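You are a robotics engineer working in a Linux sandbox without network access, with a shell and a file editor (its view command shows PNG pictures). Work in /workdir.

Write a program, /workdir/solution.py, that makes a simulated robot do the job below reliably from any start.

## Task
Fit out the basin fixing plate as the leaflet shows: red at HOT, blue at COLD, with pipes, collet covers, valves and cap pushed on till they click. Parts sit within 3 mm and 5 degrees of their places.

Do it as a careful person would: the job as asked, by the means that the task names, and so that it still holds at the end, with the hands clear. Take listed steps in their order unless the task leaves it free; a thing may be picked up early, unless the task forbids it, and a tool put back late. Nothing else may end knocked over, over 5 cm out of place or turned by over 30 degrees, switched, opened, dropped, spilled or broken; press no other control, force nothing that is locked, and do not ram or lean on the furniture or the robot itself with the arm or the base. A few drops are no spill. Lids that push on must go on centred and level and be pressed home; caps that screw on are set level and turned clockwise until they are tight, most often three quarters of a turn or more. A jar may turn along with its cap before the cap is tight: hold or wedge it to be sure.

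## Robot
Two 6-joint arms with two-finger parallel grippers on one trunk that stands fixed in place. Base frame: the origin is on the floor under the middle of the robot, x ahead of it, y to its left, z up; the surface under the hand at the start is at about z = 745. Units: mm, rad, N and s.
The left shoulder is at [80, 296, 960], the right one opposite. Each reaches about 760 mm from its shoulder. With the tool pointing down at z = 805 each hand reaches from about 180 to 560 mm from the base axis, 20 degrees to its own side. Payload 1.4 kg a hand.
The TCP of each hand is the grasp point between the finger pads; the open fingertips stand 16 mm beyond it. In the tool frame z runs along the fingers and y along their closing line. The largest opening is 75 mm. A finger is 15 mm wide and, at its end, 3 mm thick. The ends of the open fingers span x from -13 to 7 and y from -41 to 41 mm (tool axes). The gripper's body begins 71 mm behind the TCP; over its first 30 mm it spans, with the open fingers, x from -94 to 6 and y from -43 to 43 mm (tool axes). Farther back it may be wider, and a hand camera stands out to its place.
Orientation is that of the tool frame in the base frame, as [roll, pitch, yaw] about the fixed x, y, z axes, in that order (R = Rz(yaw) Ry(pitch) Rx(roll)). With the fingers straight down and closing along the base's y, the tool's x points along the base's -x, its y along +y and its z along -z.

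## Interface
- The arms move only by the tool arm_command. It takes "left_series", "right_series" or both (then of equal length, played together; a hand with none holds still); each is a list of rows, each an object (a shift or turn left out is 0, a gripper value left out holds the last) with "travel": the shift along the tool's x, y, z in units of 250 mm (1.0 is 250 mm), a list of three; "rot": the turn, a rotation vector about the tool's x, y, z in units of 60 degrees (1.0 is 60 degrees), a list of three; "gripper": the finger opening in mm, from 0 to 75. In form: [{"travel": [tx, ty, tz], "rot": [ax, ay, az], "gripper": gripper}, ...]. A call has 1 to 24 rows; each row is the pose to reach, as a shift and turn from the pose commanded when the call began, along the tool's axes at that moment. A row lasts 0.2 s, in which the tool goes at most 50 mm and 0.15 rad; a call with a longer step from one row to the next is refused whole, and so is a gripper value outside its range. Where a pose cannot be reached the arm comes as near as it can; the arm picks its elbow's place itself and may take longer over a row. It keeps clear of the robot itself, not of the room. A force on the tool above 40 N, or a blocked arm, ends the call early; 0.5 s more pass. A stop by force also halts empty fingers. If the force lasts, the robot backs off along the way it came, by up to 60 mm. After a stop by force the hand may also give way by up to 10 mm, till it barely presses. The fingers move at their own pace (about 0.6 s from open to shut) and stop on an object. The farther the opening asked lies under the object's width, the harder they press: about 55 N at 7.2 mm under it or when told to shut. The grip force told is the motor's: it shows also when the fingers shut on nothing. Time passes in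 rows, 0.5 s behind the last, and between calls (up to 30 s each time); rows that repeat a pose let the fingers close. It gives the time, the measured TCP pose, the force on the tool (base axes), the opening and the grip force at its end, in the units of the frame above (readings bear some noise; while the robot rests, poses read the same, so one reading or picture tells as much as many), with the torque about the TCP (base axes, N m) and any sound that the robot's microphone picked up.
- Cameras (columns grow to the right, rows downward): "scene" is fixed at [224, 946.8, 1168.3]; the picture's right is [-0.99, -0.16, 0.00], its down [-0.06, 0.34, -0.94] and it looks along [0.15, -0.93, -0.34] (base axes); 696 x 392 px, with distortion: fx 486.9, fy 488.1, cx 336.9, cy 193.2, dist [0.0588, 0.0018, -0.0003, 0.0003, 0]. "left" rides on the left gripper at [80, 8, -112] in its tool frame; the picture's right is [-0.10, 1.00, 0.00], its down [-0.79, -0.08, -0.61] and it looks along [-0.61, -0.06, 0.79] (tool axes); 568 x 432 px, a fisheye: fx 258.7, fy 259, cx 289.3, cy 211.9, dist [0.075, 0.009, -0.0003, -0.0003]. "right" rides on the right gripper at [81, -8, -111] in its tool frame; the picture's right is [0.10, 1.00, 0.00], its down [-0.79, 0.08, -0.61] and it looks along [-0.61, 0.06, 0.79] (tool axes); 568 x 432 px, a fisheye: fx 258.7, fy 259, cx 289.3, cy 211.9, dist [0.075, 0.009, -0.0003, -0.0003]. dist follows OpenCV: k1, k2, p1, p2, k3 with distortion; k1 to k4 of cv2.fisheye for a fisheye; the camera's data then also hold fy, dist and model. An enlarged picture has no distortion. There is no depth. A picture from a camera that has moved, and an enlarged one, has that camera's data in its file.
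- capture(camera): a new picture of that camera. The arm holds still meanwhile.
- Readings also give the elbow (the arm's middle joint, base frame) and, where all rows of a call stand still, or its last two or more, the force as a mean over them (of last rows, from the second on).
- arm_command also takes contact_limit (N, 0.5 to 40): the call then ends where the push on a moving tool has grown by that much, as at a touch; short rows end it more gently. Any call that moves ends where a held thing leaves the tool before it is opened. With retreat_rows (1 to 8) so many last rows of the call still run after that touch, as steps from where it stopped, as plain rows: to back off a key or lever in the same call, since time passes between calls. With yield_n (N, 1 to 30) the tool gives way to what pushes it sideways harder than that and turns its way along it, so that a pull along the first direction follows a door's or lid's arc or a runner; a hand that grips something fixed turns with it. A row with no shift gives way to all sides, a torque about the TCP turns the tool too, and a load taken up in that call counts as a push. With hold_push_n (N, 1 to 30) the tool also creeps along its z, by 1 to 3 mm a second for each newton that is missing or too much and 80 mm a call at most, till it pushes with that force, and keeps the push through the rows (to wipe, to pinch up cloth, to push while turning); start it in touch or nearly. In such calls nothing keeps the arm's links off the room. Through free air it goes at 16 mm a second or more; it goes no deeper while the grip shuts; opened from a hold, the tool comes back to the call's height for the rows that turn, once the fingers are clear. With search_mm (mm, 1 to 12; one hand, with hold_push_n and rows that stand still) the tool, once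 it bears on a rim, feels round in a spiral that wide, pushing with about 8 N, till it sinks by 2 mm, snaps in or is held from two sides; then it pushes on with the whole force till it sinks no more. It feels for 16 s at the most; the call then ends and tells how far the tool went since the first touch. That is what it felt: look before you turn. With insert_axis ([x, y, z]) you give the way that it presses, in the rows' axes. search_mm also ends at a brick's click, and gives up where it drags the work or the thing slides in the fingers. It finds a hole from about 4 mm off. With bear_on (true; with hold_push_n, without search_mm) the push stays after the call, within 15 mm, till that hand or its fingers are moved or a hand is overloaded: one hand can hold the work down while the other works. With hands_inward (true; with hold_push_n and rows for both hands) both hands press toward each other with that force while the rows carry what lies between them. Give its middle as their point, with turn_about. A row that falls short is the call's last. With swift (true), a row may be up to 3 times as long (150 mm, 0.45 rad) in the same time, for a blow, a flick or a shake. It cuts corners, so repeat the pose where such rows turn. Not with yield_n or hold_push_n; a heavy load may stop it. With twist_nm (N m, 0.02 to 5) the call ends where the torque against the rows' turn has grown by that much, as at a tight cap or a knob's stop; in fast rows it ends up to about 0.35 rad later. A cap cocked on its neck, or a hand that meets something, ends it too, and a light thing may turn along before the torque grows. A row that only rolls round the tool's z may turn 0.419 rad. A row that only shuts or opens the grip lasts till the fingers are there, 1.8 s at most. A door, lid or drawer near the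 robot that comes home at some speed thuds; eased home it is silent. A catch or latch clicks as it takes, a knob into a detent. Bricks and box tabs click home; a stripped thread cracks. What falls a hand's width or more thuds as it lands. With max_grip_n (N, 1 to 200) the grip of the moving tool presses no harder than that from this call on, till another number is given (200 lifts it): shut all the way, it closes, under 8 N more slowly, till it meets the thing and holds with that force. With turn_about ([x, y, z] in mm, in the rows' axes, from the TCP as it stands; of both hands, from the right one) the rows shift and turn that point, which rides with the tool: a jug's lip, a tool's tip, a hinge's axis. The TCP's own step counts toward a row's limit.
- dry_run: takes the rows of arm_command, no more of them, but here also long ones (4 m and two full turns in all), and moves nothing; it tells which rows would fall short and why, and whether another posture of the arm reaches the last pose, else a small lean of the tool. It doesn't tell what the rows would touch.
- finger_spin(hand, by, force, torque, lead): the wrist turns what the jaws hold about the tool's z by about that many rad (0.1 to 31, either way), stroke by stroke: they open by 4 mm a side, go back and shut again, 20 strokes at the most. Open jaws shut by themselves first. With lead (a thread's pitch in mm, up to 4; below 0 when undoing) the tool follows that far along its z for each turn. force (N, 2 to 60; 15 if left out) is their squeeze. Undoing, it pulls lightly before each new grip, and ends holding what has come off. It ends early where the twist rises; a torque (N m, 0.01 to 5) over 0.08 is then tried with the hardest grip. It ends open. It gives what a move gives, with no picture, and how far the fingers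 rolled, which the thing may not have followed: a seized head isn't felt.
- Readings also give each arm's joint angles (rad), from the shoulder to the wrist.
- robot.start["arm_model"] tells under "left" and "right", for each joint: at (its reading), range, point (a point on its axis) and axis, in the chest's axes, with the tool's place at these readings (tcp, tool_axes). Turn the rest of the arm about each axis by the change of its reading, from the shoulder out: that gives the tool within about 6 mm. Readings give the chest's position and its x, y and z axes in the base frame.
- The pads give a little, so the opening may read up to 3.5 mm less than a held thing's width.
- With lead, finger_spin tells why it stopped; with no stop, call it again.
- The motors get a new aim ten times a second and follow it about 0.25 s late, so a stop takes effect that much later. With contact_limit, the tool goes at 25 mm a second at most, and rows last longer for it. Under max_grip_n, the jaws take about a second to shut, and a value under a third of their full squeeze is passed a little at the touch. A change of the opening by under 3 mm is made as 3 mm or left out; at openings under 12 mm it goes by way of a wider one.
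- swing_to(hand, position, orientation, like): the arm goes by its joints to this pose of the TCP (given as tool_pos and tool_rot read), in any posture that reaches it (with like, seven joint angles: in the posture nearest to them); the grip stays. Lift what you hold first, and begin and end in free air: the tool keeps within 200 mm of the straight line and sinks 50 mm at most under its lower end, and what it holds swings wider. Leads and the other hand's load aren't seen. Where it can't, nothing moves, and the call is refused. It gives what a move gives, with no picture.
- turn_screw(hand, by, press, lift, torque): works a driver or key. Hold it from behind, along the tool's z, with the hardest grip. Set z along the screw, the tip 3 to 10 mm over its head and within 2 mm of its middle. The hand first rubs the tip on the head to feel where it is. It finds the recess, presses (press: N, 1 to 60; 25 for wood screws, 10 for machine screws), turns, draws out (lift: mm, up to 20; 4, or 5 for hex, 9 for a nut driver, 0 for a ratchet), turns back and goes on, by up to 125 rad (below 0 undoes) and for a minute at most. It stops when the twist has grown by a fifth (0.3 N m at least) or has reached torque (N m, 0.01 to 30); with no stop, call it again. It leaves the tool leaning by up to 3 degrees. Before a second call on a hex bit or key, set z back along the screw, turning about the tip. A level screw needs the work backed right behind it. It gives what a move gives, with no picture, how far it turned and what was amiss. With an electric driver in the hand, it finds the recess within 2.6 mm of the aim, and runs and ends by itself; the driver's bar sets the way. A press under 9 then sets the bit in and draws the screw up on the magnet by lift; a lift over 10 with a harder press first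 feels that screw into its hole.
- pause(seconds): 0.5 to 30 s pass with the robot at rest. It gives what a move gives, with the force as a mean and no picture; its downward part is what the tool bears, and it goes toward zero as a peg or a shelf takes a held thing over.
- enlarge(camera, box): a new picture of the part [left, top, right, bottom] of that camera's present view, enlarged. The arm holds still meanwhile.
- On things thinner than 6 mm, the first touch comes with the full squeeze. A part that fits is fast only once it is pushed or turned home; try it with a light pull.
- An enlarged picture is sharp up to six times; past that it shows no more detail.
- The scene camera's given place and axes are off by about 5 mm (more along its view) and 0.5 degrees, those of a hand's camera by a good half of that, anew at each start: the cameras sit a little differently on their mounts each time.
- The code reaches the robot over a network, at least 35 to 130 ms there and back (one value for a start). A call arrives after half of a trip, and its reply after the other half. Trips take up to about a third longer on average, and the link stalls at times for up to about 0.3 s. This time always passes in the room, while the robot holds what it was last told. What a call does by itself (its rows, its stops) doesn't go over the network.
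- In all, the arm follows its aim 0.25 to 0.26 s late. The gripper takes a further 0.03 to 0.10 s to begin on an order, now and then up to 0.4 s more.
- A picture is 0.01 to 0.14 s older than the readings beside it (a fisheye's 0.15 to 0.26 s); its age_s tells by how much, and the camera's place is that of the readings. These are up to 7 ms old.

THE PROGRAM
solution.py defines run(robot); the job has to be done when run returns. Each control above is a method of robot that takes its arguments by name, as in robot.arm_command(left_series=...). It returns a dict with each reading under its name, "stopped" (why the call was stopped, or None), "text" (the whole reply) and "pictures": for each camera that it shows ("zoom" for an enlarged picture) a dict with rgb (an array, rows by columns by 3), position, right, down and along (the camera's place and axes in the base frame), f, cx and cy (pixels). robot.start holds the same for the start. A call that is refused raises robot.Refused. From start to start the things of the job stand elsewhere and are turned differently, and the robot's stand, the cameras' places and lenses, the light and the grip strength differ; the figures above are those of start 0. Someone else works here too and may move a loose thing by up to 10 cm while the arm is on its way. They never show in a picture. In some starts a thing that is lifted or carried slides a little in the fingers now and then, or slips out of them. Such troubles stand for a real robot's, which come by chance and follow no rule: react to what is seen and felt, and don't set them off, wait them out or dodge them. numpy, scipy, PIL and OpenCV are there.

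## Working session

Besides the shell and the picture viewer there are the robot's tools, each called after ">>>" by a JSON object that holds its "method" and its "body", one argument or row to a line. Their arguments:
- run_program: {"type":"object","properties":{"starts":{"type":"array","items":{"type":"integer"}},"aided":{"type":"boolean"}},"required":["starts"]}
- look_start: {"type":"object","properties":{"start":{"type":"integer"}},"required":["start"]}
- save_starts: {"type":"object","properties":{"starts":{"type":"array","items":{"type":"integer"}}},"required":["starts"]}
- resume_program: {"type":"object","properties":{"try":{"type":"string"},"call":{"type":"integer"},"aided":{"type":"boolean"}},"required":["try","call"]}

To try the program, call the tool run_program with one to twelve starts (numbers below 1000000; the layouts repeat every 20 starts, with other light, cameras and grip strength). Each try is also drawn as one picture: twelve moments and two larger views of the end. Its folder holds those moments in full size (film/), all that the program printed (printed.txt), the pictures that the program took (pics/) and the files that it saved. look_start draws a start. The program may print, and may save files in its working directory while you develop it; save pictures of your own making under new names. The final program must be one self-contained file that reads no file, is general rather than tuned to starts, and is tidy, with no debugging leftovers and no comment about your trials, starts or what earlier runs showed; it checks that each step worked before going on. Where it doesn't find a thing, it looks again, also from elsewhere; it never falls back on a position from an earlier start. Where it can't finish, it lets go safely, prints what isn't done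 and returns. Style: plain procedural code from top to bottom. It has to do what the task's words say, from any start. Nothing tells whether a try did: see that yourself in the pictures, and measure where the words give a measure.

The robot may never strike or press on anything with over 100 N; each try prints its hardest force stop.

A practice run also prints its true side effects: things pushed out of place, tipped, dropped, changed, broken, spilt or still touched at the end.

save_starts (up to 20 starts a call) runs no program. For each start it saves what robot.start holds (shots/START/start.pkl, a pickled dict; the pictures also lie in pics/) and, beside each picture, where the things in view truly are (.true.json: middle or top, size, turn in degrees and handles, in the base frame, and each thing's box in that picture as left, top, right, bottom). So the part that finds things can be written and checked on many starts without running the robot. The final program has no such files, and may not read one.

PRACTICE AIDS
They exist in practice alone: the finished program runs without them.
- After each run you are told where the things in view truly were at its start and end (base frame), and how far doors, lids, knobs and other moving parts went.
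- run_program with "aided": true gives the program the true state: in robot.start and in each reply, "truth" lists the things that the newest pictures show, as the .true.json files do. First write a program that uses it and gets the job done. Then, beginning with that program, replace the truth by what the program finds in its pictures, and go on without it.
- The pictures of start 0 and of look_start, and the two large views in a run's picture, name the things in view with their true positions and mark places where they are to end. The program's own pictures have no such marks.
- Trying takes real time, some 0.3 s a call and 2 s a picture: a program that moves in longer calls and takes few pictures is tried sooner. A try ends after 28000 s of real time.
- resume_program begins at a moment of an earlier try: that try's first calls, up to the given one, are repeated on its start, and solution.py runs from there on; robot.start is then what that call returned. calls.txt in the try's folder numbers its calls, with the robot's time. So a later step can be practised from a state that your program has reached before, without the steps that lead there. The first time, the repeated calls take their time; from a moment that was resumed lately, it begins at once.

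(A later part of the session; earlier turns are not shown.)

```bash
cd /workdir; cat dev/src/20_mesh* dev/src/30_models* dev/src/40_fit*
```

```text
# ---------------------------------------------------------------- shapes made of convex pieces

def mesh(grid, colour, lines=False):
    """A piece from rings of corners (ring, side, xyz), listed from the bottom up and anticlockwise.

    It keeps its edges, each with the normals of its two faces, and its convex hull.
    The first and the last ring only close the outline. With lines, every ring is a drawn line.
    Without a colour it is edges alone.
    """
    after = np.roll(grid, -1, 1)
    normal = unit(np.cross(after[1:] - grid[:-1], grid[1:] - after[:-1]))
    rings = [grid[1:-1], after[1:-1], normal[:-1], normal[1:]]
    ribs = [grid[:-1], grid[1:], np.roll(normal, 1, 1), normal]
    start, end, left, right = (np.concatenate([a.reshape(-1, 3), b.reshape(-1, 3)]) for a, b in zip(rings, ribs))
    sharp = (left * right).sum(1) < 0.92
    sharp[:rings[0].size // 3] |= lines
    keep = sharp | ((left * right).sum(1) < 0.99999) & (not lines)
    piece = dict(start=start[keep], end=end[keep], left=left[keep], right=right[keep], sharp=sharp[keep], hull=None)
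    if colour:
        stride = 3 if grid.shape[1] == 48 else 1
        corners = grid[:, ::stride].reshape(-1, 3)
        hull = ConvexHull(corners)
        planes = hull.equations[np.unique(hull.equations.round(3) + 0.0, axis=0, return_index=True)[1]]
        corners = corners[hull.vertices]
        middle = (corners.min(0) + corners.max(0)) / 2
        piece["hull"] = dict(planes=planes, corners=corners, middle=middle, colour=colour,
                             radius=np.linalg.norm(corners - middle, axis=1).max())
    return piece


def lathe(profile, colour, place=np.eye(4), sides=48, **kind):
    """A turned piece; the profile lists (radius, height) from the bottom's inside round to the top's."""
    r, z = np.array(profile, float).T[:, :, None]
    a = np.arange(sides) * 2 * np.pi / sides
    return mesh(apply(place, np.stack([r * np.cos(a), r * np.sin(a), z + 0 * a], 2)), colour, **kind)


def rod(radius, low, high, colour, place=np.eye(4), sides=48):
    return lathe([(0, low), (radius, low), (radius, high), (0, high)], colour, place, sides)


def tube(bore, radius, low, high, colour, place=np.eye(4), foot=0.0, shoulder=0.0):
    """A tube with a chamfer of the given size at its foot and at its shoulder."""
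    lower = [(radius - foot, low), (radius, low + foot)] if foot else [(radius, low)]
    upper = [(radius, high - shoulder), (radius - shoulder, high)] if shoulder else [(radius, high)]
    return lathe([(bore, low + 1), (bore, low)] + lower + upper + [(bore, high), (bore, high - 1)], colour, place)


def band(radius, heights, place=np.eye(4)):
    """Lines drawn round a cylinder."""
    return lathe([(radius, z) for z in [heights[0] - 1, *heights, heights[-1] + 1]], None, place, lines=True)


def hole(radius, low, high, place):
    return lathe([(radius + 1, high), (radius, high), (radius, low), (radius + 1, low)], None, place)


def slabs(levels, colour):
    """A piece with rectangular sections (z, x from, x to, y from, y to), listed from the bottom up."""
    rings = np.array([[(x0, y0, z), (x1, y0, z), (x1, y1, z), (x0, y1, z)] for z, x0, x1, y0, y1 in levels], float)
    ends = rings[[0, -1]].mean(1, keepdims=True).repeat(4, 1)
    return mesh(np.concatenate([ends[:1], rings, ends[1:]]), colour)


def box(xs, ys, zs, colour):
    return slabs([(z, *sorted(xs), *sorted(ys)) for z in zs], colour)


def solid(hulls):
    corners = np.concatenate([hull["corners"] for hull in hulls])
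    middle = (corners.min(0) + corners.max(0)) / 2
    return dict(hulls=hulls, middles=np.array([hull["middle"] for hull in hulls]), radii=np.array([hull["radius"] for hull in hulls]),
                corners=corners, middle=middle, radius=np.linalg.norm(corners - middle, axis=1).max())


def shape(pieces, spacing=1.5):
    """Joins pieces and spreads sample points along their edges."""
    start, end, left, right, sharp = (np.concatenate([p[key] for p in pieces])
                                      for key in ("start", "end", "left", "right", "sharp"))
    length = np.linalg.norm(end - start, axis=1)
    count = np.ceil(length / np.maximum(spacing, length / 60) - 1e-6).astype(int)
    edge = np.repeat(np.arange(len(count)), count)
    share = (np.arange(len(edge)) - (np.cumsum(count) - count)[edge] + 0.5) / count[edge]
    return dict(solid([p["hull"] for p in pieces if p["hull"]]), points=start[edge] + share[:, None] * (end - start)[edge],
                along=unit(end - start)[edge], left=left[edge], right=right[edge], sharp=sharp[edge])


def hidden(points, eye, things):
    """Which points a thing (shape, pose) hides from the eye."""
    result = np.zeros(len(points), bool)
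    if not len(points):
        return result
    middle = points.mean(0)
    spread, line = np.linalg.norm(points - middle, axis=1).max(), eye - middle
    for body, T in things:
        offset = apply(T, body["middles"]) - middle
        share = np.clip(offset @ line / (line @ line), 0, 1)
        for k in np.flatnonzero(((offset - share[:, None] * line) ** 2).sum(1) < (body["radii"] + spread) ** 2):
            planes = body["hulls"][k]["planes"]
            normals = T[:3, :3] @ planes[:, :3].T
            meet = ((T[:3, 3] - points) @ normals - planes[:, 3] - 0.15) / (rate := (eye - points) @ normals + 1e-9)
            result |= np.where(rate < 0, meet, 0).max(1).clip(0) < np.where(rate > 0, meet, 1).min(1).clip(None, 1)
    return result


def clearance(points, things, enough=30.0):
    """For each point, about how far it is from the nearest thing (negative inside one)."""
    result = np.full(len(points), float(enough))
    low, high = points.min(0) - enough, points.max(0) + enough
    for body, T in things:
        middles = apply(T, body["middles"])
        for k in np.flatnonzero(((middles - middles.clip(low, high)) ** 2).sum(1) < body["radii"] ** 2):
            near = np.flatnonzero(((points - middles[k]) ** 2).sum(1) < (body["radii"][k] + enough) ** 2)
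            if len(near):
                planes = body["hulls"][k]["planes"]
                gap = ((points[near] - T[:3, 3]) @ (T[:3, :3] @ planes[:, :3].T) + planes[:, 3]).max(1)
                result[near] = np.minimum(result[near], gap)
    return result


# ---------------------------------------------------------------- the kit and the hand
# The work frame has its origin on the board's top under the middle of the plate,
# x away from the labels, y toward HOT and z up. A part's z is its axis, from its foot.

BENCH = -12.0
PITCH = 70.0
FLOOR = 28.0
BRASS_TOP = 50.0
WASTE_TOP = 56.0
BLOCK_TOP = 64.0
PIN_TOP = 83.0
PATCH_TOP = BLOCK_TOP + 12
PIPE_TOP = FLOOR + 95
WASTE_PIPE_TOP = FLOOR + 85


def plate_shape():
    pieces = [box((-70, 70), (-130, 130), (0, 12), "wood"), box((-40, 45), (-102.5, 102.5), (12, 14), "grey"),
              tube(17.8, 21, 14, WASTE_TOP, "grey"), band(21, [27.5]),
              rod(15, 18, 70, "grey", pose((0, 0, 30)) @ turn(Y, 90))]
    for side, colour in ((1, "red"), (-1, "blue")):
        socket = pose((0, side * PITCH, 0))
        inlet = socket @ pose((0, 0, 24)) @ turn(Y, 90)
        pieces += [box((-47.8, 47.8), (side * 106.3, side * 129.7), (12, BLOCK_TOP), "wood"),
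                   tube(0.5, 3.5, BLOCK_TOP, PIN_TOP, "grey", pose((0, side * 118, 0)), shoulder=2.3),
                   tube(9.4, 14, 14, BRASS_TOP, "brass", socket), band(14, [27.5], socket),
                   rod(10, 12, 36, "brass", inlet), rod(7.5, 36, 70, colour, inlet),
                   box((-65, -47), (side * 48, side * 92), (11, 12.1), colour)]
    return shape(pieces)


def board_shape():
    pieces = [box((-160, 120), (-440, 440), (BENCH, 0), "wood"), tube(16.8, 22, 0, 15.5, "wood", pose((50, -265, 0)))]
    pieces += [tube(8.5, 13.3, 0, 22, "wood", pose((x, y, 0))) for x, y in ((-50, 190), (65, -190))]
    pieces += [tube(0.5, 6.8, 0, 15.5, "wood", pose((x, y, 0)), shoulder=1.5) for x, y in ((-115, 270), (-40, -335))]
    pieces += [box((25, 95), (y - 6, y + 6), (0, 16), "wood") for y in (210, 370)]
    for sx in (1, -1):
        for sy in (1, -1):
            pieces += [box((sx * 71, sx * 79.5), (sy * 107, sy * 131), (0, 9), "wood"),
                       box((sx * 46, sx * 79.5), (sy * 131, sy * 139.5), (0, 9), "wood")]
    return shape(pieces)


def valve_shape(colour):
    outlet = pose((0, 0, 29.5)) @ turn(Y, -90)
    return shape([tube(8, 13, 0, 42, "chrome", shoulder=3), band(13, [20.3]), rod(4, 42, 47, "chrome"),
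                  lathe([(0, 47), (15.5, 47), (16.7, 48.2), (16.7, 60), (13.7, 63), (0, 63)], colour),
                  rod(6.5, 11, 29, "chrome", outlet), rod(8.5, 20, 25.3, "chrome", outlet)])


def patch_shape():
    holes = [hole(r, 0, 12, pose((0, y, 0))) for r, y in ((18.5, 0), (10, PITCH), (10, -PITCH), (4.3, 118), (4.3, -118))]
    return shape([box((-45, 45), (-130, 130), (0, 12), "green")] + holes)


def part_shape(kind, colour):
    if kind == "valve":
        return valve_shape(colour)
    if kind == "patch":
        return patch_shape()
    return shape({"pipe": [tube(5.4, 7.5, 0, 95, colour, foot=0.9, shoulder=0.9), band(7.5, [22, 24.5])],
                  "waste": [tube(13.6, 16, 0, 85, colour, foot=0.9, shoulder=0.9), band(16, [28, 30.6])],
                  "cover": [tube(8.2, 15, 0, 10, colour, shoulder=1.5)],
                  "rose": [tube(8.5, 25, 0, 12, colour, shoulder=3.5)],
                  "collar": [tube(16.8, 28, 0, 11, colour, shoulder=2.5)],
                  "cap": [lathe([(16.5, 1), (16.5, 0), (20.5, 0), (20.5, 18.2), (19, 20), (0, 20)], colour)]}[kind])


FINGER_SECTIONS = [(-71, -94, 7, 0, 22.5), (-58, -94, 7, 0, 22.5), (-50, -68, 7, 0, 22.5), (-35, -47, 7, 0, 17),
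                   (-10, -28, 7, 0, 6.8), (10, -12, 7, 0, 3.8), (16, -7, 5.5, 0, 2.8)]


def finger_shape(side):
    """A finger in the tool's axes, with its gripping face at y = 0."""
    levels = [(z, x0, x1, *sorted((side * y0, side * y1))) for z, x0, x1, y0, y1 in FINGER_SECTIONS]
    return shape([slabs(levels[a:b], "black") for a, b in ((0, 3), (2, 4), (3, 5), (4, 7))])


def palm_shape(side):
    """The gripper's body, wrist and camera in the tool's axes."""
    wrist = pose((-44, 0, 0))
    return shape([box((-84, 7), (-43, 43), (-91, -71), "black"), rod(30, -200, -91, "black", wrist, 12),
                  box((-88, -60), (-16, 16), (-115, -91), "black"), box((-125, -60), (-32, 32), (-200, -125), "black"),
                  box((-20, 75), (side * 8 - 8, side * 8 + 8), (-134, -116), "black"),
                  rod(17, -30, 2, "black", pose((80, side * 8, -112)) @ turn(Y, -37.6), 8)])


def skin(body, spacing):
    """Points spread over the faces of a shape's hulls."""
    points = []
    for hull in body["hulls"]:
        for a, b, c in hull["corners"][ConvexHull(hull["corners"]).simplices]:
            n = int(max(np.linalg.norm(b - a), np.linalg.norm(c - a), np.linalg.norm(c - b)) / spacing * 2) + 1
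            u, v = np.triu_indices(n + 1)
            points.append(a + np.outer(u / n, b - a) + np.outer(1 - v / n, c - a))
    points = np.concatenate([body["corners"]] + points)
    return points[np.unique((points / spacing).round(), axis=0, return_index=True)[1]]


PLATE = plate_shape()
BOARD = board_shape()
BENCH_TOP = shape([box((-600, 600), (-900, 900), (BENCH - 60, BENCH), "wood")])
PLINTH = shape([box((-200, 168), (-500, 500), (700, 895), "black")])
FINGERS = {side: finger_shape(side) for side in (1, -1)}
SIDE = {"left": 1, "right": -1}
OTHER = {"left": "right", "right": "left"}
PALM = {hand: palm_shape(side) for hand, side in SIDE.items()}


# ---------------------------------------------------------------- fitting shapes to pictures

def lens_of(picture):
    return dict(focal=np.array([picture["f"], picture.get("fy", picture["f"])]),
                centre=np.array([picture["cx"], picture["cy"]]), size=np.array(picture["rgb"].shape[1::-1]),
                fisheye=np.array(picture["dist"][:4]) if picture.get("model") == "fisheye" else None)


def make_view(picture, T):
    """A picture with its lens and the camera's pose (columns: right, down, along)."""
    lab = cv2.cvtColor(picture["rgb"].astype(np.float32) / 255, cv2.COLOR_RGB2Lab)
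    gain = 50 / max(np.median(lab[..., 0]), 20) * np.float32([1, 1.5, 1.5])
    return dict(lens_of(picture), T=T, rgb=picture["rgb"], lab=cv2.GaussianBlur(lab * gain, (0, 0), 0.8))


def camera_pose(picture):
    axes = np.stack([picture["right"], picture["down"], picture["along"]], 1)
    return pose(picture["position"], Rotation.from_matrix(axes).as_matrix())


def project(view, points):
    local = apply(inverse(view["T"]), np.atleast_2d(points))
    if view["fisheye"] is None:
        return view["centre"] + view["focal"] * local[:, :2] / np.maximum(local[:, 2:], 1.0)
    theta = np.arctan2(np.linalg.norm(local[:, :2], axis=1), local[:, 2])
    bent = theta * np.polyval([*view["fisheye"][::-1], 1], theta ** 2)
    return view["centre"] + view["focal"] * unit(local[:, :2]) * bent[:, None]


def sight(view, pixels):
    """Directions of pixels in the camera's own axes."""
    flat = (np.atleast_2d(pixels) - view["centre"]) / view["focal"]
    if view["fisheye"] is None:
        return unit(np.c_[flat, np.ones(len(flat))])
    theta = bent = np.linalg.norm(flat, axis=1)
    for _ in range(10):
        theta = bent / np.polyval([*view["fisheye"][::-1], 1], theta ** 2)
    return np.c_[unit(flat) * np.sin(theta)[:, None], np.cos(theta)]


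def in_picture(view, pixels, border=3):
    return (pixels > border).all(1) & (pixels < view["size"] - 1 - border).all(1)


def sample(image, pixels):
    flat = pixels.reshape(len(pixels), -1, 2).astype(np.float32)
    values = cv2.remap(image, flat, None, cv2.INTER_LINEAR, borderMode=cv2.BORDER_REPLICATE)
    return values.reshape(pixels.shape[:-1] + image.shape[2:])


def visible_edges(view, body, T, others=(), most=600):
    """Indices of the shape's edge samples that the view shows."""
    ray = apply(inverse(T), view["T"][:3, 3]) - body["points"]
    left, right = (body["left"] * ray).sum(1) > 0, (body["right"] * ray).sum(1) > 0
    index = np.flatnonzero((left != right) | body["sharp"] & left)
    index = index[in_picture(view, project(view, apply(T, body["points"][index])))] if len(index) else index
    index = index[::1 + len(index) // (2 * most)]
    return index[~hidden(apply(T, body["points"][index]), view["T"][:3, 3], [(body, T), *others, *view.get("hand", ())])]


def edge_lines(view, points, along):
    """Pixels of edge samples, the edges' normals there and how far (px a mm) a shift moves them across."""
    pixels = project(view, points)
    slope = np.stack([project(view, points + 0.1 * axis) - pixels for axis in (X, Y, Z)], 2) / 0.1
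    normal = unit(np.einsum("nij,nj->ni", slope, along))[:, ::-1] * (1, -1)
    return pixels, normal, np.einsum("ni,nij->nj", normal, slope)


def edge_profiles(view, pixels, normal, reach):
    """Offsets (px) across each edge, and how much like that edge the picture is there (0 to 1)."""
    offsets = np.arange(-reach - 1, reach + 2)
    line = pixels[:, None] + offsets[:, None] * normal[:, None]
    side = 1.5 * normal[:, None, ::-1] * (1, -1)
    before, middle, after = (sample(view["lab"], line + k * side) for k in (-1, 0, 1))
    mean = (before + middle + after) / 3
    across = np.linalg.norm(mean[:, 2:] - mean[:, :-2], axis=2) / 2
    lengthwise = np.linalg.norm(after - before, axis=2)[:, 1:-1] / 3
    return offsets[1:-1], np.maximum(across - 0.7 * lengthwise, 0)


def edge_offsets(view, pixels, normal, blur):
    """For each sample the offset (px) to the picture's edges within about blur px, and its weight."""
    offsets, strength = edge_profiles(view, pixels, normal, int(2.5 * blur.max()) + 2)
    before, here, after = strength[:, :-2], strength[:, 1:-1], strength[:, 2:]
    peak = (here > before) & (here >= after)
    place = offsets[1:-1] + peak * 0.5 * (before - after) / np.minimum(before - 2 * here + after, -1e-6)
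    vote = peak * here ** 2 / (here ** 2 + 4) * np.sqrt(here.clip(0, 9)) * np.exp(-0.5 * (place / blur[:, None]) ** 2)
    total = vote.sum(1) + 1e-9
    return (vote * place).sum(1) / total, total / (total + 0.5)


def fit_pose(body, T, views, others=(), blurs=(2, 1.4, 1, 0.7, 0.5, 0.35, 0.3), hold=None, most=600):
    """Moves a shape till its edges lie on the pictures' edges, seeking within each blur (mm) in turn.

    hold(T) gives further equations (rows, wanted values) for the step. Returns the pose and the share of edges found.
    """
    found = 0.0
    for blur in blurs:
        middle = apply(T, body["middle"])
        rows, wanted = [np.diag([body["radius"]] * 3 + [1] * 3) * 0.3 / blur], [np.zeros(6)]
        weights = [np.zeros(most // 15 + 25)]
        for view in views:
            index = visible_edges(view, body, T, others, most)
            if len(index) < 8:
                continue
            points = apply(T, body["points"][index])
            pixels, normal, slope = edge_lines(view, points, body["along"][index] @ T[:3, :3].T)
            scale = np.linalg.norm(slope, axis=1)
            offset, weight = edge_offsets(view, pixels, normal, np.maximum(blur * scale, 0.8))
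            trust = np.sqrt(weight / (1 + (0.4 * scale) ** 2))
            rows.append(trust[:, None] * np.c_[np.cross(points - middle, slope), slope])
            wanted.append(trust * offset)
            weights.append(weight)
        if hold:
            more = hold(T)
            rows, wanted = rows + [more[0]], wanted + [more[1]]
        step = np.linalg.lstsq(np.concatenate(rows), np.concatenate(wanted), rcond=None)[0]
        T, found = nudged(T, step, middle), np.concatenate(weights).mean()
    return T, found


def edge_evidence(views, body, T, others, blur=0.5):
    """How many edge samples a view bears out, beyond those that chance would."""
    total = 0.0
    for view in views:
        index = visible_edges(view, body, T, others, 3000)
        if len(index):
            pixels, normal, slope = edge_lines(view, apply(T, body["points"][index]), body["along"][index] @ T[:3, :3].T)
            total += (edge_offsets(view, pixels, normal, np.maximum(blur * np.linalg.norm(slope, axis=1), 0.8))[1] - 0.25).sum()
    return total / max(len(views), 1)


def near_pose(body, aim, turns, shifts, axes=np.eye(3)):
    """Equations that keep a fit near a pose: within turns (degrees) about and shifts (mm) along the given axes."""
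    rows = block_diag(axes.T, axes.T) * 3 / np.r_[np.radians(turns), shifts][:, None]
    return lambda T: (rows, rows @ np.r_[spin_of(aim[:3, :3] @ T[:3, :3].T), apply(aim - T, body["middle"])])
```

```bash
cd /workdir; cat dev/src/55_cal* dev/src/60_find* dev/src/65_parts* dev/src/70_survey*
```

```text
# ---------------------------------------------------------------- learning the arms' errors from pictures

def free_of_hand(view, margin=6):
    """A mask of the picture without the hand."""
    mask = np.full(view["rgb"].shape[:2], 255, np.uint8)
    for body, T in view["hand"]:
        for hull in body["hulls"]:
            pixels = project(view, apply(T, hull["corners"])).clip(-5000, 5000)
            cv2.fillConvexPoly(mask, cv2.convexHull(pixels.astype(np.int32)), 0)
    mask[view["rgb"].max(2) < 6] = 0
    return cv2.erode(mask, np.ones((2 * margin + 1, 2 * margin + 1), np.uint8))


def features(view):
    grey = cv2.cvtColor(view["rgb"], cv2.COLOR_RGB2GRAY)
    mask = free_of_hand(view)
    grey = cv2.convertScaleAbs(grey, alpha=max(1.0, 200 / np.percentile(grey[mask > 0], 85)))
    spots, looks = cv2.SIFT_create(2500, contrastThreshold=0.012).detectAndCompute(grey, mask)
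    return sight(view, np.array([spot.pt for spot in spots]) - 0.25), np.sqrt(looks / looks.sum(1, keepdims=True))


def tracks(views):
    """Features seen in three views or more: for each sighting its view, its feature and its direction."""
    rays, looks = zip(*[features(view) for view in views])
    first = np.cumsum([0] + [len(r) for r in rays])
    links = []
    for i in range(len(views)):
        for j in range(i):
            likeness = looks[i] @ looks[j].T
            a, b = np.arange(len(likeness)), likeness.argmax(1)
            best = likeness[a, b]
            likeness[a, b] = 0
            a = a[1 - best < 0.6 * (1 - likeness.max(1))]
            a = a[(rays[i][a, 2] > 0.3) & (rays[j][b[a], 2] > 0.3)]
            if len(a) >= 20:
                A, B = rays[i][a], rays[j][b[a]]
                agree = cv2.findEssentialMat(A[:, :2] / A[:, 2:], B[:, :2] / B[:, 2:], np.eye(3), cv2.RANSAC, 0.999, 0.004)[1]
                if agree is not None and agree.sum() >= 15:
                    links.append(np.c_[first[i] + a, first[j] + b[a]][agree[:, 0] > 0])
    links = np.concatenate(links)
    feature = connected_components(coo_matrix((np.ones(len(links)), links.T), (first[-1], first[-1])), directed=False)[1]
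    seen_in = np.searchsorted(first, np.arange(first[-1]), "right") - 1
    count = np.bincount(feature)
    distinct = np.bincount(np.unique(np.c_[feature, seen_in], axis=0)[:, 0])
    keep = ((count >= 3) & (count == distinct))[feature]
    return seen_in[keep], np.unique(feature[keep], return_inverse=True)[1], np.concatenate(rays)[keep]


def summed(index, values):
    total = np.zeros((index.max() + 1,) + values.shape[1:])
    np.add.at(total, index, values)
    return total


def adjust_bundle(views):
    """Camera poses and feature points that agree best with the pictures, and how many features bear out each pose."""
    seen_in, feature, rays = tracks(views)
    axes, places = np.array([v["T"][:3, :3] for v in views]), np.array([v["T"][:3, 3] for v in views])
    aimed = np.einsum("nij,nj->ni", axes[seen_in], rays)
    across = np.eye(3) - aimed[:, :, None] * aimed[:, None]
    spread = summed(feature, across) + 1e-9 * np.eye(3)
    points = np.linalg.solve(spread, summed(feature, across @ places[seen_in, :, None]))[..., 0]
    miss = np.linalg.norm(unit(points[feature] - places[seen_in]) - aimed, axis=1)
    good = (np.linalg.eigvalsh(spread)[:, 0] > 0.02) & (np.bincount(feature, miss > 0.2) == 0)
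    keep = good[feature]
    seen_in, feature, rays, points = seen_in[keep], (np.cumsum(good) - 1)[feature[keep]], rays[keep], points[good]
    count, start = len(views), places
    for step in range(36):
        offset = points[feature] - places[seen_in]
        toward, aimed = unit(offset), np.einsum("nij,nj->ni", axes[seen_in], rays)
        miss = 260 * (toward - aimed)
        weight = (1 + (miss ** 2).sum(1) / max(0.4, 20 * 0.75 ** step) ** 2) ** (-1 if step < 15 else -2)
        by_point = 260 * (np.eye(3) - toward[:, :, None] * toward[:, None]) / np.linalg.norm(offset, axis=1)[:, None, None]
        slope = np.concatenate([260 * cross_matrix(aimed), -by_point, by_point, miss[:, :, None]], 2)
        normal = weight[:, None, None] * slope.transpose(0, 2, 1) @ slope
        cameras, spots = np.zeros((count, 10, 10)), summed(feature, normal)
        np.add.at(cameras, seen_in, normal)
        cameras[:, :6, :6] += np.diag([1, 1, 1, 0.01, 0.01, 0.01])
        cameras[:, 3:6, 9] += 0.01 * (places - start)
        link = np.zeros((count, 6, len(points), 3))
        link[seen_in, :, feature] = normal[:, :6, 6:9]
        give = np.linalg.inv(spots[:, 6:9, 6:9] + 1e-5 * np.eye(3))
        pull = np.einsum("capj,pjk->capk", link, give).reshape(6 * count, -1)
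        link = link.reshape(6 * count, -1)
        move = np.linalg.solve(block_diag(*cameras[:, :6, :6]) - pull @ link.T,
                               pull @ spots[:, 6:9, 9].ravel() - cameras[:, :6, 9].ravel())
        points = points - np.einsum("pjk,pk->pj", give, spots[:, 6:9, 9] + (move @ link).reshape(-1, 3))
        move = move.reshape(count, 6)
        axes, places = Rotation.from_rotvec(move[:, :3]).as_matrix() @ axes, places + move[:, 3:]
    return ([pose(at, R) for at, R in zip(places, axes)], points[np.bincount(feature, weight > 0.3) >= 3],
            np.bincount(seen_in, weight > 0.3, count))


def fit_arms(views, cameras, points, support):
    """Finds the arms' errors that explain the camera poses; returns the points in the same frame and the misfit (mm)."""
    middle, size = np.median(points, axis=0), len(ERROR_SPREAD)

    def carried(x, T):
        return nudged(pose(middle + (T[:3, 3] - middle) * (1 + x[6] / 100), T[:3, :3]), x[:6] * np.repeat([0.01, 1], 3), middle)

    def misfit(x):
        result = [x[7:]]
        for view, T, count in zip(views, cameras, support):
            hand = view["camera"]
            error = x[7:].reshape(2, size)[list(SIDE).index(hand)] * ERROR_SPREAD
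            gap = inverse(true_tool(hand, view["q"], view["lean"], error) @ true_mount(hand, error)) @ carried(x, T)
            result.append(np.r_[gap[:3, 3], 170 * spin_of(gap[:3, :3])] / 0.3 * count / (count + 15))
        return np.concatenate(result)

    fit = least_squares(misfit, np.zeros(7 + 2 * size), loss="soft_l1", f_scale=2.5, max_nfev=30, ftol=1e-4)
    for hand, error in zip(SIDE, fit.x[7:].reshape(2, size)):
        ARM[hand]["error"] = error * ERROR_SPREAD
    for view in views:
        placed(view)
    return np.array([carried(fit.x, pose(p))[:3, 3] for p in points]), 0.3 * np.sqrt(np.mean(fit.fun[2 * size:] ** 2))


# ---------------------------------------------------------------- finding the plate

TINTS = ("red", "blue", "orange", "green", "plain")


def soft(value, width):
    return np.clip(0.5 + value / (2 * width), 0, 1)


def log_colours(rgb):
    """Logarithms of red over green and of green over blue."""
    logs = np.log(cv2.GaussianBlur(rgb.astype(np.float32), (0, 0), 0.7) + 6)
    return logs[..., :2] - logs[..., 1:]


def learn_casts(views):
    """Each camera's colour cast, from the grey fingers in its pictures."""
    for hand, arm in ARM.items():
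        arm["cast"] = np.median(np.concatenate([log_colours(v["rgb"])[(free_of_hand(v, 0) == 0) & (v["rgb"].min(2) > 20)]
                                                for v in views if v["camera"] == hand]), axis=0)


def tints(view):
    """For each pixel how much it is of each tint, and last whether it shows anything but the hand."""
    if "tints" not in view:
        a, b = (log_colours(view["rgb"]) - ARM[view["camera"]]["cast"]).transpose(2, 0, 1)
        maps = [soft(a - b - 0.4, 0.15) * soft(a - 0.45, 0.1), soft(-a - b - 0.45, 0.15),
                soft(a - 0.45, 0.06) * soft(b - 0.38, 0.06) * soft(0.45 - a + b, 0.15),
                soft(b - a - 0.19, 0.05) * soft(-a - 0.06, 0.04) * soft(b + 0.05, 0.05),
                soft(0.15 - a - b, 0.07) * soft(0.3 + a + b, 0.1) * soft(0.17 - abs(a - b), 0.05), np.ones_like(a)]
        view["tints"] = np.stack(maps, 2) * (free_of_hand(view, 2) > 0)[..., None]
    return view["tints"]


def tint_of(hull):
    return TINTS.index(hull["colour"] if hull["colour"] in TINTS else "plain")


def overhead(views, origin, size, height, step=2.0):
    """The tints of a level plane (rows along x, columns along y) as a mean of the views, and how well it is seen."""
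    grid = np.mgrid[:size[0], :size[1]].reshape(2, -1).T * step + origin
    points = np.c_[grid, np.full(len(grid), height)]
    total = np.zeros((*size, len(TINTS) + 1), np.float32)
    for view in views:
        ray = view["T"][:3, 3] - points
        distance = np.linalg.norm(ray, axis=1)
        pixels = project(view, points)
        weight = in_picture(view, pixels) * (ray[:, 2] / distance).clip(0) * np.minimum(300 / distance, 1) ** 2
        pixels = pixels.reshape(*size, 2).clip(-9, 9999).astype(np.float32)
        total += cv2.remap(tints(view), pixels, None, cv2.INTER_NEAREST) * weight.reshape(*size, 1)
    return total[..., :-1] / (total[..., -1:] + 0.02), total[..., -1]


def find_plate(views):
    """The plate's pose in the robot's frame, from its two labels and then from its edges."""
    origin, step, label_height = np.array([200.0, -450.0]), 2.0, 769.0
    maps = overhead(views, origin, (300, 450), label_height, step)[0]
    spots = np.mgrid[-45:46, -56:57].transpose(1, 2, 0) * step
    guesses = []
    for yaw in range(-45, 46, 5):
        x, y = (spots @ spin(np.radians(yaw) * Z)[:2, :2]).transpose(2, 0, 1)
        score = 1.0
        for tint, (x0, y0, long, wide) in (("red", (-56, PITCH, 9, 22)), ("blue", (-56, -PITCH, 9, 22)), ("plain", (-28, 0, 12, 95))):
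            beyond = np.maximum(abs(x - x0) - long, abs(y - y0) - wide)
            inside, border = beyond < 0, (beyond > 3) & (beyond < 9) & (tint != "plain")
            template = inside / inside.sum() - border / max(border.sum(), 1)
            score = score * cv2.filter2D(maps[..., TINTS.index(tint)].copy(), -1, template).clip(0)
        at = origin + step * np.array(np.unravel_index(score.argmax(), score.shape))
        guesses.append((score.max(), pose((*at, label_height - 12)) @ turn(Z, yaw)))
    for score, T in sorted(guesses, key=lambda guess: -guess[0])[:6]:
        T, found = fit_pose(PLATE, T, views, blurs=(4, 3, 3, 2, 2, 1.4, 1.4, 1, 1, 0.7, 0.7, 0.5, 0.5))
        #D log('plate', score, found, T[:3, 3], np.degrees(spin_of(T[:3, :3])))
        if found > 0.33:
            return T
    return None


def level_with(points):
    """Equations that lay the board's top and the bench on the feature points."""
    def equations(T):
        local = apply(inverse(T), points)
        on_board = (abs(local[:, 0] + 20) < 140) & (abs(local[:, 1]) < 440)
        off = local[:, 2] - np.where(on_board, 0, BENCH)
        weight = 1.5 / (1 + off ** 2) * (np.hypot(local[:, 0], local[:, 1]) < 600)
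        arms = np.cross(points - apply(T, BOARD["middle"]), T[:3, 2])
        return weight[:, None] * np.c_[arms, np.tile(T[:3, 2], (len(points), 1))], weight * off
    return equations


def refit_plate(views, things=()):
    """The plate has a little play between its cleats."""
    hold = near_pose(PLATE, WORLD["plate"], (0.01, 0.01, 1), (2, 2, 0.01))
    WORLD["plate"] = fit_pose(PLATE, WORLD["plate"], views, things, (1, 0.7, 0.5, 0.35), hold)[0]


def set_work_frame(views, points, plate):
    """Lays the work frame on the board; returns the feature points in it."""
    board = fit_pose(BOARD, plate, views, [(PLATE, plate)], hold=level_with(points))[0]
    WORLD.update(base=inverse(board) @ WORLD["base"], plate=np.eye(4))
    refit_plate([placed(view) for view in views])
    #D log('board', board[:3, 3], np.degrees(spin_of(board[:3, :3])), 'plate', WORLD['plate'][:3, 3], np.degrees(spin_of(WORLD['plate'][:3, :3])))
    return apply(inverse(board), points)


def find_leaflet(points):
    """The leaflet with its stand as an obstacle, from the feature points on its slanted face."""
    points = points[(points[:, 0] > 115) & (points[:, 0] < 420) & (abs(points[:, 1]) < 450) & (points[:, 2] > 10)]
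    if len(points) < 30:
        return []
    rows, weight = np.c_[points[:, 1:], np.ones(len(points))], np.ones((len(points), 1))
    for _ in range(20):
        plane = np.linalg.lstsq(weight * rows, weight[:, 0] * points[:, 0], rcond=None)[0]
        weight = 1 / np.hypot(1, (rows @ plane - points[:, 0]) / 2)[:, None]
    face = points[weight[:, 0] > 0.5]
    middle, half, top = (face[:, 1].max() + face[:, 1].min()) / 2, np.ptp(face[:, 1]) / 2 + 30, face[:, 2].max() + 25
    back = plane[1] * top + 15
    body = shape([slabs([(z, plane[1] * z - 3, back, -half, half) for z in (BENCH, top)], "white")])
    return [(body, pose((plane[0] * middle + plane[2], middle, 0)) @ turn(Z, -np.degrees(np.arctan(plane[0]))))]


# ---------------------------------------------------------------- finding the parts

CORNER, CELLS, CELL = np.array([-390.0, -600.0]), (190, 400), 3.0
LAYERS = np.arange(-6.0, 130, 12)
LEVELS = {0: BENCH, 1: 0.0, 2: 15.0, 3: 28.0, 7: PATCH_TOP}


def rests(kind):
    """The ways in which a part may lie about."""
    if kind == "patch":
        return [turn(Z, yaw) for yaw in range(-90, 90, 10)]
    if kind in RINGS:
        return [np.eye(4)] + [turn(Z, yaw) @ turn(Y, tilt) for tilt, last in ((30, 360), (90, 180)) for yaw in range(0, last, 45)]
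    return [np.eye(4)] + [turn(Z, yaw) @ turn(Y, 90) @ turn(Z, 90) for yaw in range(0, 360, 15)]


def variants(part, T):
    """Poses that fill much the same room as T."""
    if part["kind"] == "valve":
        return [T @ turn(Z, roll) for roll in range(0, 360, 15)]
    if part["kind"] == "patch" or abs(T[2, 2]) > 0.5 and part["kind"] not in RINGS:
        return [T]
    return [T, T @ pose(2 * part["body"]["middle"]) @ turn(X, 180)]


def lowest(body, T):
    return apply(T, body["corners"])[:, 2].min()


def footing():
    """For each level, the cells where something can lie on it."""
    grid = np.mgrid[:CELLS[0], :CELLS[1]].reshape(2, -1).T * CELL + CORNER
    patch = PART["patch"]
    solid = furniture() + ([(patch["body"], patch["pose"])] if patch["pose"] is not None else [])
    gaps = [[clearance(np.c_[grid, np.full(len(grid), z)], solid, 12) for z in (level - 3, level + 16)] for level in LEVELS.values()]
    return {layer: ((below < 0) & (above > 0)).reshape(CELLS) for layer, (below, above) in zip(LEVELS, gaps)}


def likeness(volume, body, T, layer):
    """For each cell, how well the tints round it suit the body with its middle there and its underside in that layer."""
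    span = np.arange(-int(body["radius"] / CELL) - 4, int(body["radius"] / CELL) + 5) * CELL
    T = shifted(T, -apply(T, body["middle"]) * (1, 1, 0) - lowest(body, T) * Z)
    heights = np.arange(6, apply(T, body["corners"])[:, 2].max(), 12)[:len(LAYERS) - layer]
    cells = np.stack(np.meshgrid(heights, span, span, indexing="ij"), -1)[..., [1, 2, 0]]
    gaps = {tint: clearance(cells.reshape(-1, 3), [(solid([h for h in body["hulls"] if tint_of(h) == tint]), T)], 12)
            for tint in {tint_of(hull) for hull in body["hulls"]}}
    score = 0
    for tint, gap in gaps.items():
        inside, shell = gap < 0, (gap < 10) & (np.min(list(gaps.values()), axis=0) > 3)
        template = (inside / max(inside.sum(), 1) - shell / max(shell.sum(), 1)).reshape(cells.shape[:3])
        score += sum(cv2.filter2D(volume[layer + k][tint], -1, sheet) for k, sheet in enumerate(template)) / len(gaps)
    return score


def guesses(part, volume, ground):
    """Poses at which the tints suggest the part, the likeliest places first."""
    body, others, peaks = part["body"], things(part), []
    for layer in ground:
        room = cv2.dilate(ground[layer].astype(np.uint8), np.ones([2 * int(0.7 * body["radius"] / CELL) + 1] * 2, np.uint8))
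        for T in rests(part["kind"]) if room.any() else ():
            score = likeness(volume, body, T, layer) * room
            for cell in np.argwhere((score == cv2.dilate(score, np.ones((15, 15), np.uint8))) & (score > 0.15)):
                at = np.r_[CORNER + CELL * cell - apply(T, body["middle"])[:2], LEVELS[layer] - lowest(body, T)]
                peaks.append((score[tuple(cell)], cell, shifted(T, at)))
    chosen, core = [], body["middle"] + 0.6 * (body["corners"][::4] - body["middle"])
    for score, cell, T in sorted(peaks, key=lambda peak: -peak[0])[:200]:
        in_stand = T[2, 2] > 0.9 and part["kind"] not in RINGS
        if sum(abs(cell - other).max() < 8 for other, _ in chosen) < 3 and (in_stand or clearance(apply(T, core), others, 1).min() > -2):
            chosen.append((cell, T))
    return [T for _, T in chosen[:24]]


def best_views(views, body, T, others, count=6):
    """The views that show most of a body, and from nearest."""
    points = apply(T, body["corners"][::3])
    worth = [(in_picture(v, project(v, points)) & ~hidden(points, v["T"][:3, 3], others + v["hand"])).mean()
             / np.linalg.norm(points.mean(0) - v["T"][:3, 3]) for v in views]
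    return [views[k] for k in np.argsort(worth)[::-1][:count] if worth[k] > 0]


def colour_match(views, body, T):
    """How far a body at T has its own tints in the views (0 to 1), and the area (mm2 a view) that bears it out."""
    sums, evidence = np.zeros((len(TINTS), 2)), 0.0
    views = [view for view in views if view["camera"] in ARM]
    for view in views:
        eye, labels = view["T"][:3, 3], np.full(view["rgb"].shape[:2], 255, np.uint8)
        distances = np.linalg.norm(apply(T, body["middles"]) - eye, axis=1)
        for k in np.argsort(-distances):
            pixels = project(view, apply(T, body["hulls"][k]["corners"])).clip(-5000, 5000)
            cv2.fillConvexPoly(labels, cv2.convexHull(pixels.round().astype(np.int32)), tint_of(body["hulls"][k]))
        inside = labels < 255
        values, labels = tints(view)[inside], labels[inside]
        own, shown = values[np.arange(len(labels)), labels], values[:, -1]
        area = (distances.mean() / view["focal"][0]) ** 2
        np.add.at(sums, labels, area * np.c_[own, shown])
        evidence += area * (own - shown / 2).sum() / len(views)
    shown = sums[:, 1] > 30
    return (sums[shown, 0] / sums[shown, 1]).mean() if shown.any() else 0.0, evidence


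def laid_flat(part, T):
    """T made level and set down, if it nearly is so on the bench or the board. A lying pipe is rolled till its x points down."""
    body = part["body"]
    if part["kind"] in ("pipe", "waste") and abs(T[2, 2]) < 0.7:
        return T @ turn(Z, heading(-T[2, :2]))
    flat = nudged(T, np.r_[spin_of(aligned(T[:3, 2], np.sign(T[2, 2]) * Z)), 0, 0, 0], apply(T, body["middle"]))
    for level in (BENCH, 0):
        if abs(T[2, 2]) > 0.99 and abs(lowest(body, flat) - level) < 1.6:
            return shifted(flat, (level - lowest(body, flat)) * Z)
    return T


def best_variant(part, T, views, others, turns=(20, 20, 30), shifts=(10, 10, 4)):
    """Fits the likeliest variants of a pose; returns the best one and the share of its edges found."""
    body = part["body"]

    def worth(fit):
        unlikely = 0.5 * (fit[2, 2] < -0.5) + (lowest(body, fit) < lowest(body, T) - 5)
        return (edge_evidence(views, body, fit, others) + colour_match(views, body, fit)[1] / 20) * (1 - unlikely)

    fits = [fit_pose(body, start, views, others, (1.4, 1, 0.7, 0.5, 0.4), near_pose(body, start, turns, shifts), 200)
            for start in sorted(variants(part, T), key=worth)[-3:]]
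    #D log('   variants', [(round(float(worth(f[0])), 1), round(float(f[1]), 2)) for f in fits])
    return max(fits, key=lambda fit: worth(fit[0]))


def spot(part, views, volume, ground):
    """The part's likeliest pose on the given ground, and how well it suits the views."""
    body, others, rough = part["body"], things(part), []
    for count, guess in enumerate(guesses(part, volume, ground)):
        if count > 3 and max((fit[0] for fit in rough), default=0) > 0.55:
            break
        near = best_views(views, body, guess, others)
        T, found = fit_pose(body, guess, near, others, (4, 3, 2, 1.4, 1, 0.6), near_pose(body, guess, (20, 20, 30), (10, 10, 4)), 100)
        colours = min(colour_match(near, body, T)[0] + 0.35, 1)
        colours *= 0.85 if part["kind"] in RINGS and T[2, 2] < 0.97 else 1
        middle = apply(T, body["middle"])[None]
        if colours > 0.6 and clearance(middle, others)[0] > -2 and clearance(middle, WORLD["leaflet"])[0] > 20:
            rough.append((found * colours, colours, T, near))
    fits = [(*best_variant(part, T, near, others), colours) for _, colours, T, near in sorted(rough, key=lambda fit: -fit[0])[:2]]
    #D log('spot', part['name'], [(round(float(f), 2), round(float(c), 2), apply(T, body['middle']).round().astype(int).tolist(), round(angle(T[:3, 2], Z))) for f, c, T, _ in sorted(rough, key=lambda f: -f[0])[:5]], [round(float(f[1]), 2) for f in fits])
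    T, found, colours = max(fits, key=lambda fit: fit[1] * fit[2], default=(None, 0, 0))
    return T, found * colours


def spot_all(parts, views):
    volume = [np.ascontiguousarray(overhead(views, CORNER, CELLS, z, CELL)[0].transpose(2, 0, 1)) for z in LAYERS]
    ground = footing()
    for part in sorted(parts, key=lambda part: -part["body"]["radius"]):
        T, score = spot(part, views, volume, {layer: ground[layer] for layer in (0, 1)})
        if score < 0.4 or part["kind"] == "patch":
            T, score = max((T, score), spot(part, views, volume, {layer: ground[layer] for layer in (2, 3, 7)}), key=lambda fit: fit[1])
        part["pose"] = laid_flat(part, T) if score > 0.33 else None
        #D log('  found', part['name'], score)


# ---------------------------------------------------------------- the first look round

PARKED = np.array([-0.9, -0.3, 1.7, 1.1, 1.57, 0])
# For the left hand, in the robot's frame: the tool's place, azimuth, tilt and roll.
LOOKS = [(380, 330, 960, 10, 0, 0), (470, 400, 910, 15, 10, -50), (500, 300, 930, 0, 15, 45), (510, 170, 920, -15, 15, 0),
         (520, 60, 930, -30, 35, 0), (450, 60, 930, -65, 25, -40), (400, 80, 920, -25, 5, 60), (330, 150, 880, -20, 10, -60),
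         (400, 230, 930, 30, 30, 20), (300, 300, 1000, 0, 25, 0)]


def look_postures(hand, shift):
    side = SIDE[hand]
    postures = [joints_for(hand, pose(np.add((x, y, z), shift) * (1, side, 1), tool_axes(side * azimuth, tilt)) @ turn(Z, side * roll))
                for x, y, z, azimuth, tilt, roll in LOOKS]
    return [q for q in postures if ease(q) > 0]


def aim_scene_camera(robot):
    """Corrects the scene camera's pose by the plate in its picture."""
    scene, plate = WORLD["scene"], WORLD["plate"]
    scene["T"] = WORLD["base"] @ scene["T"]
    view, axes = snap(robot, "scene", apply(plate, PLATE["middle"]), 150), scene["T"][:3, :3]
    starts = [shifted(plate, axes @ (right, down, 0)) for right in range(-24, 25, 4) for down in range(-24, 25, 4)]
    fits = [fit_pose(PLATE, T, [view], things()[1:], (2, 2, 1.4, 1, 1, 0.7, 0.5, 0.4), near_pose(PLATE, T, (0.5, 0.5, 1), (8, 8, 15), axes))
            for T in sorted(starts, key=lambda T: edge_evidence([view], PLATE, T, [], 1.5))[-4:]]
    T, found = max(fits, key=lambda fit: fit[1])
    scene.update(T=plate @ inverse(T) @ scene["T"], sure=bool(found > 0.35))
    #D log('scene', [round(float(f[1]), 2) for f in fits], axes.T @ (T[:3, 3] - plate[:3, 3]), np.degrees(spin_of(T[:3, :3])) * 10); jpg('scene', view, [(PLATE, T)])


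def survey(robot):
    """Looks round with both hands, learns the arms' errors and finds the plate, the leaflet and the parts."""
    views = []
    for hand in SIDE:
        follow(robot, hand, joint_line(posture(hand), PARKED), rest=0)
    for shift in ((0, 0, 0), (-25, -20, 25)):
        for hand in SIDE:
            for q in look_postures(hand, shift):
                follow(robot, hand, joint_line(posture(hand), q))
                views.append(snap(robot, hand))
            follow(robot, hand, joint_line(posture(hand), PARKED), rest=0)
        points, misfit = fit_arms(views, *adjust_bundle(views))
        #D log('misfit', misfit)
        learn_casts(views)
        plate = find_plate(views)
        if plate is not None:
            WORLD["leaflet"] = find_leaflet(set_work_frame(views, points, plate))
            spot_all(list(PART.values()), views)
            aim_scene_camera(robot)
            return
    raise Trouble("the fixing plate was not found")
```

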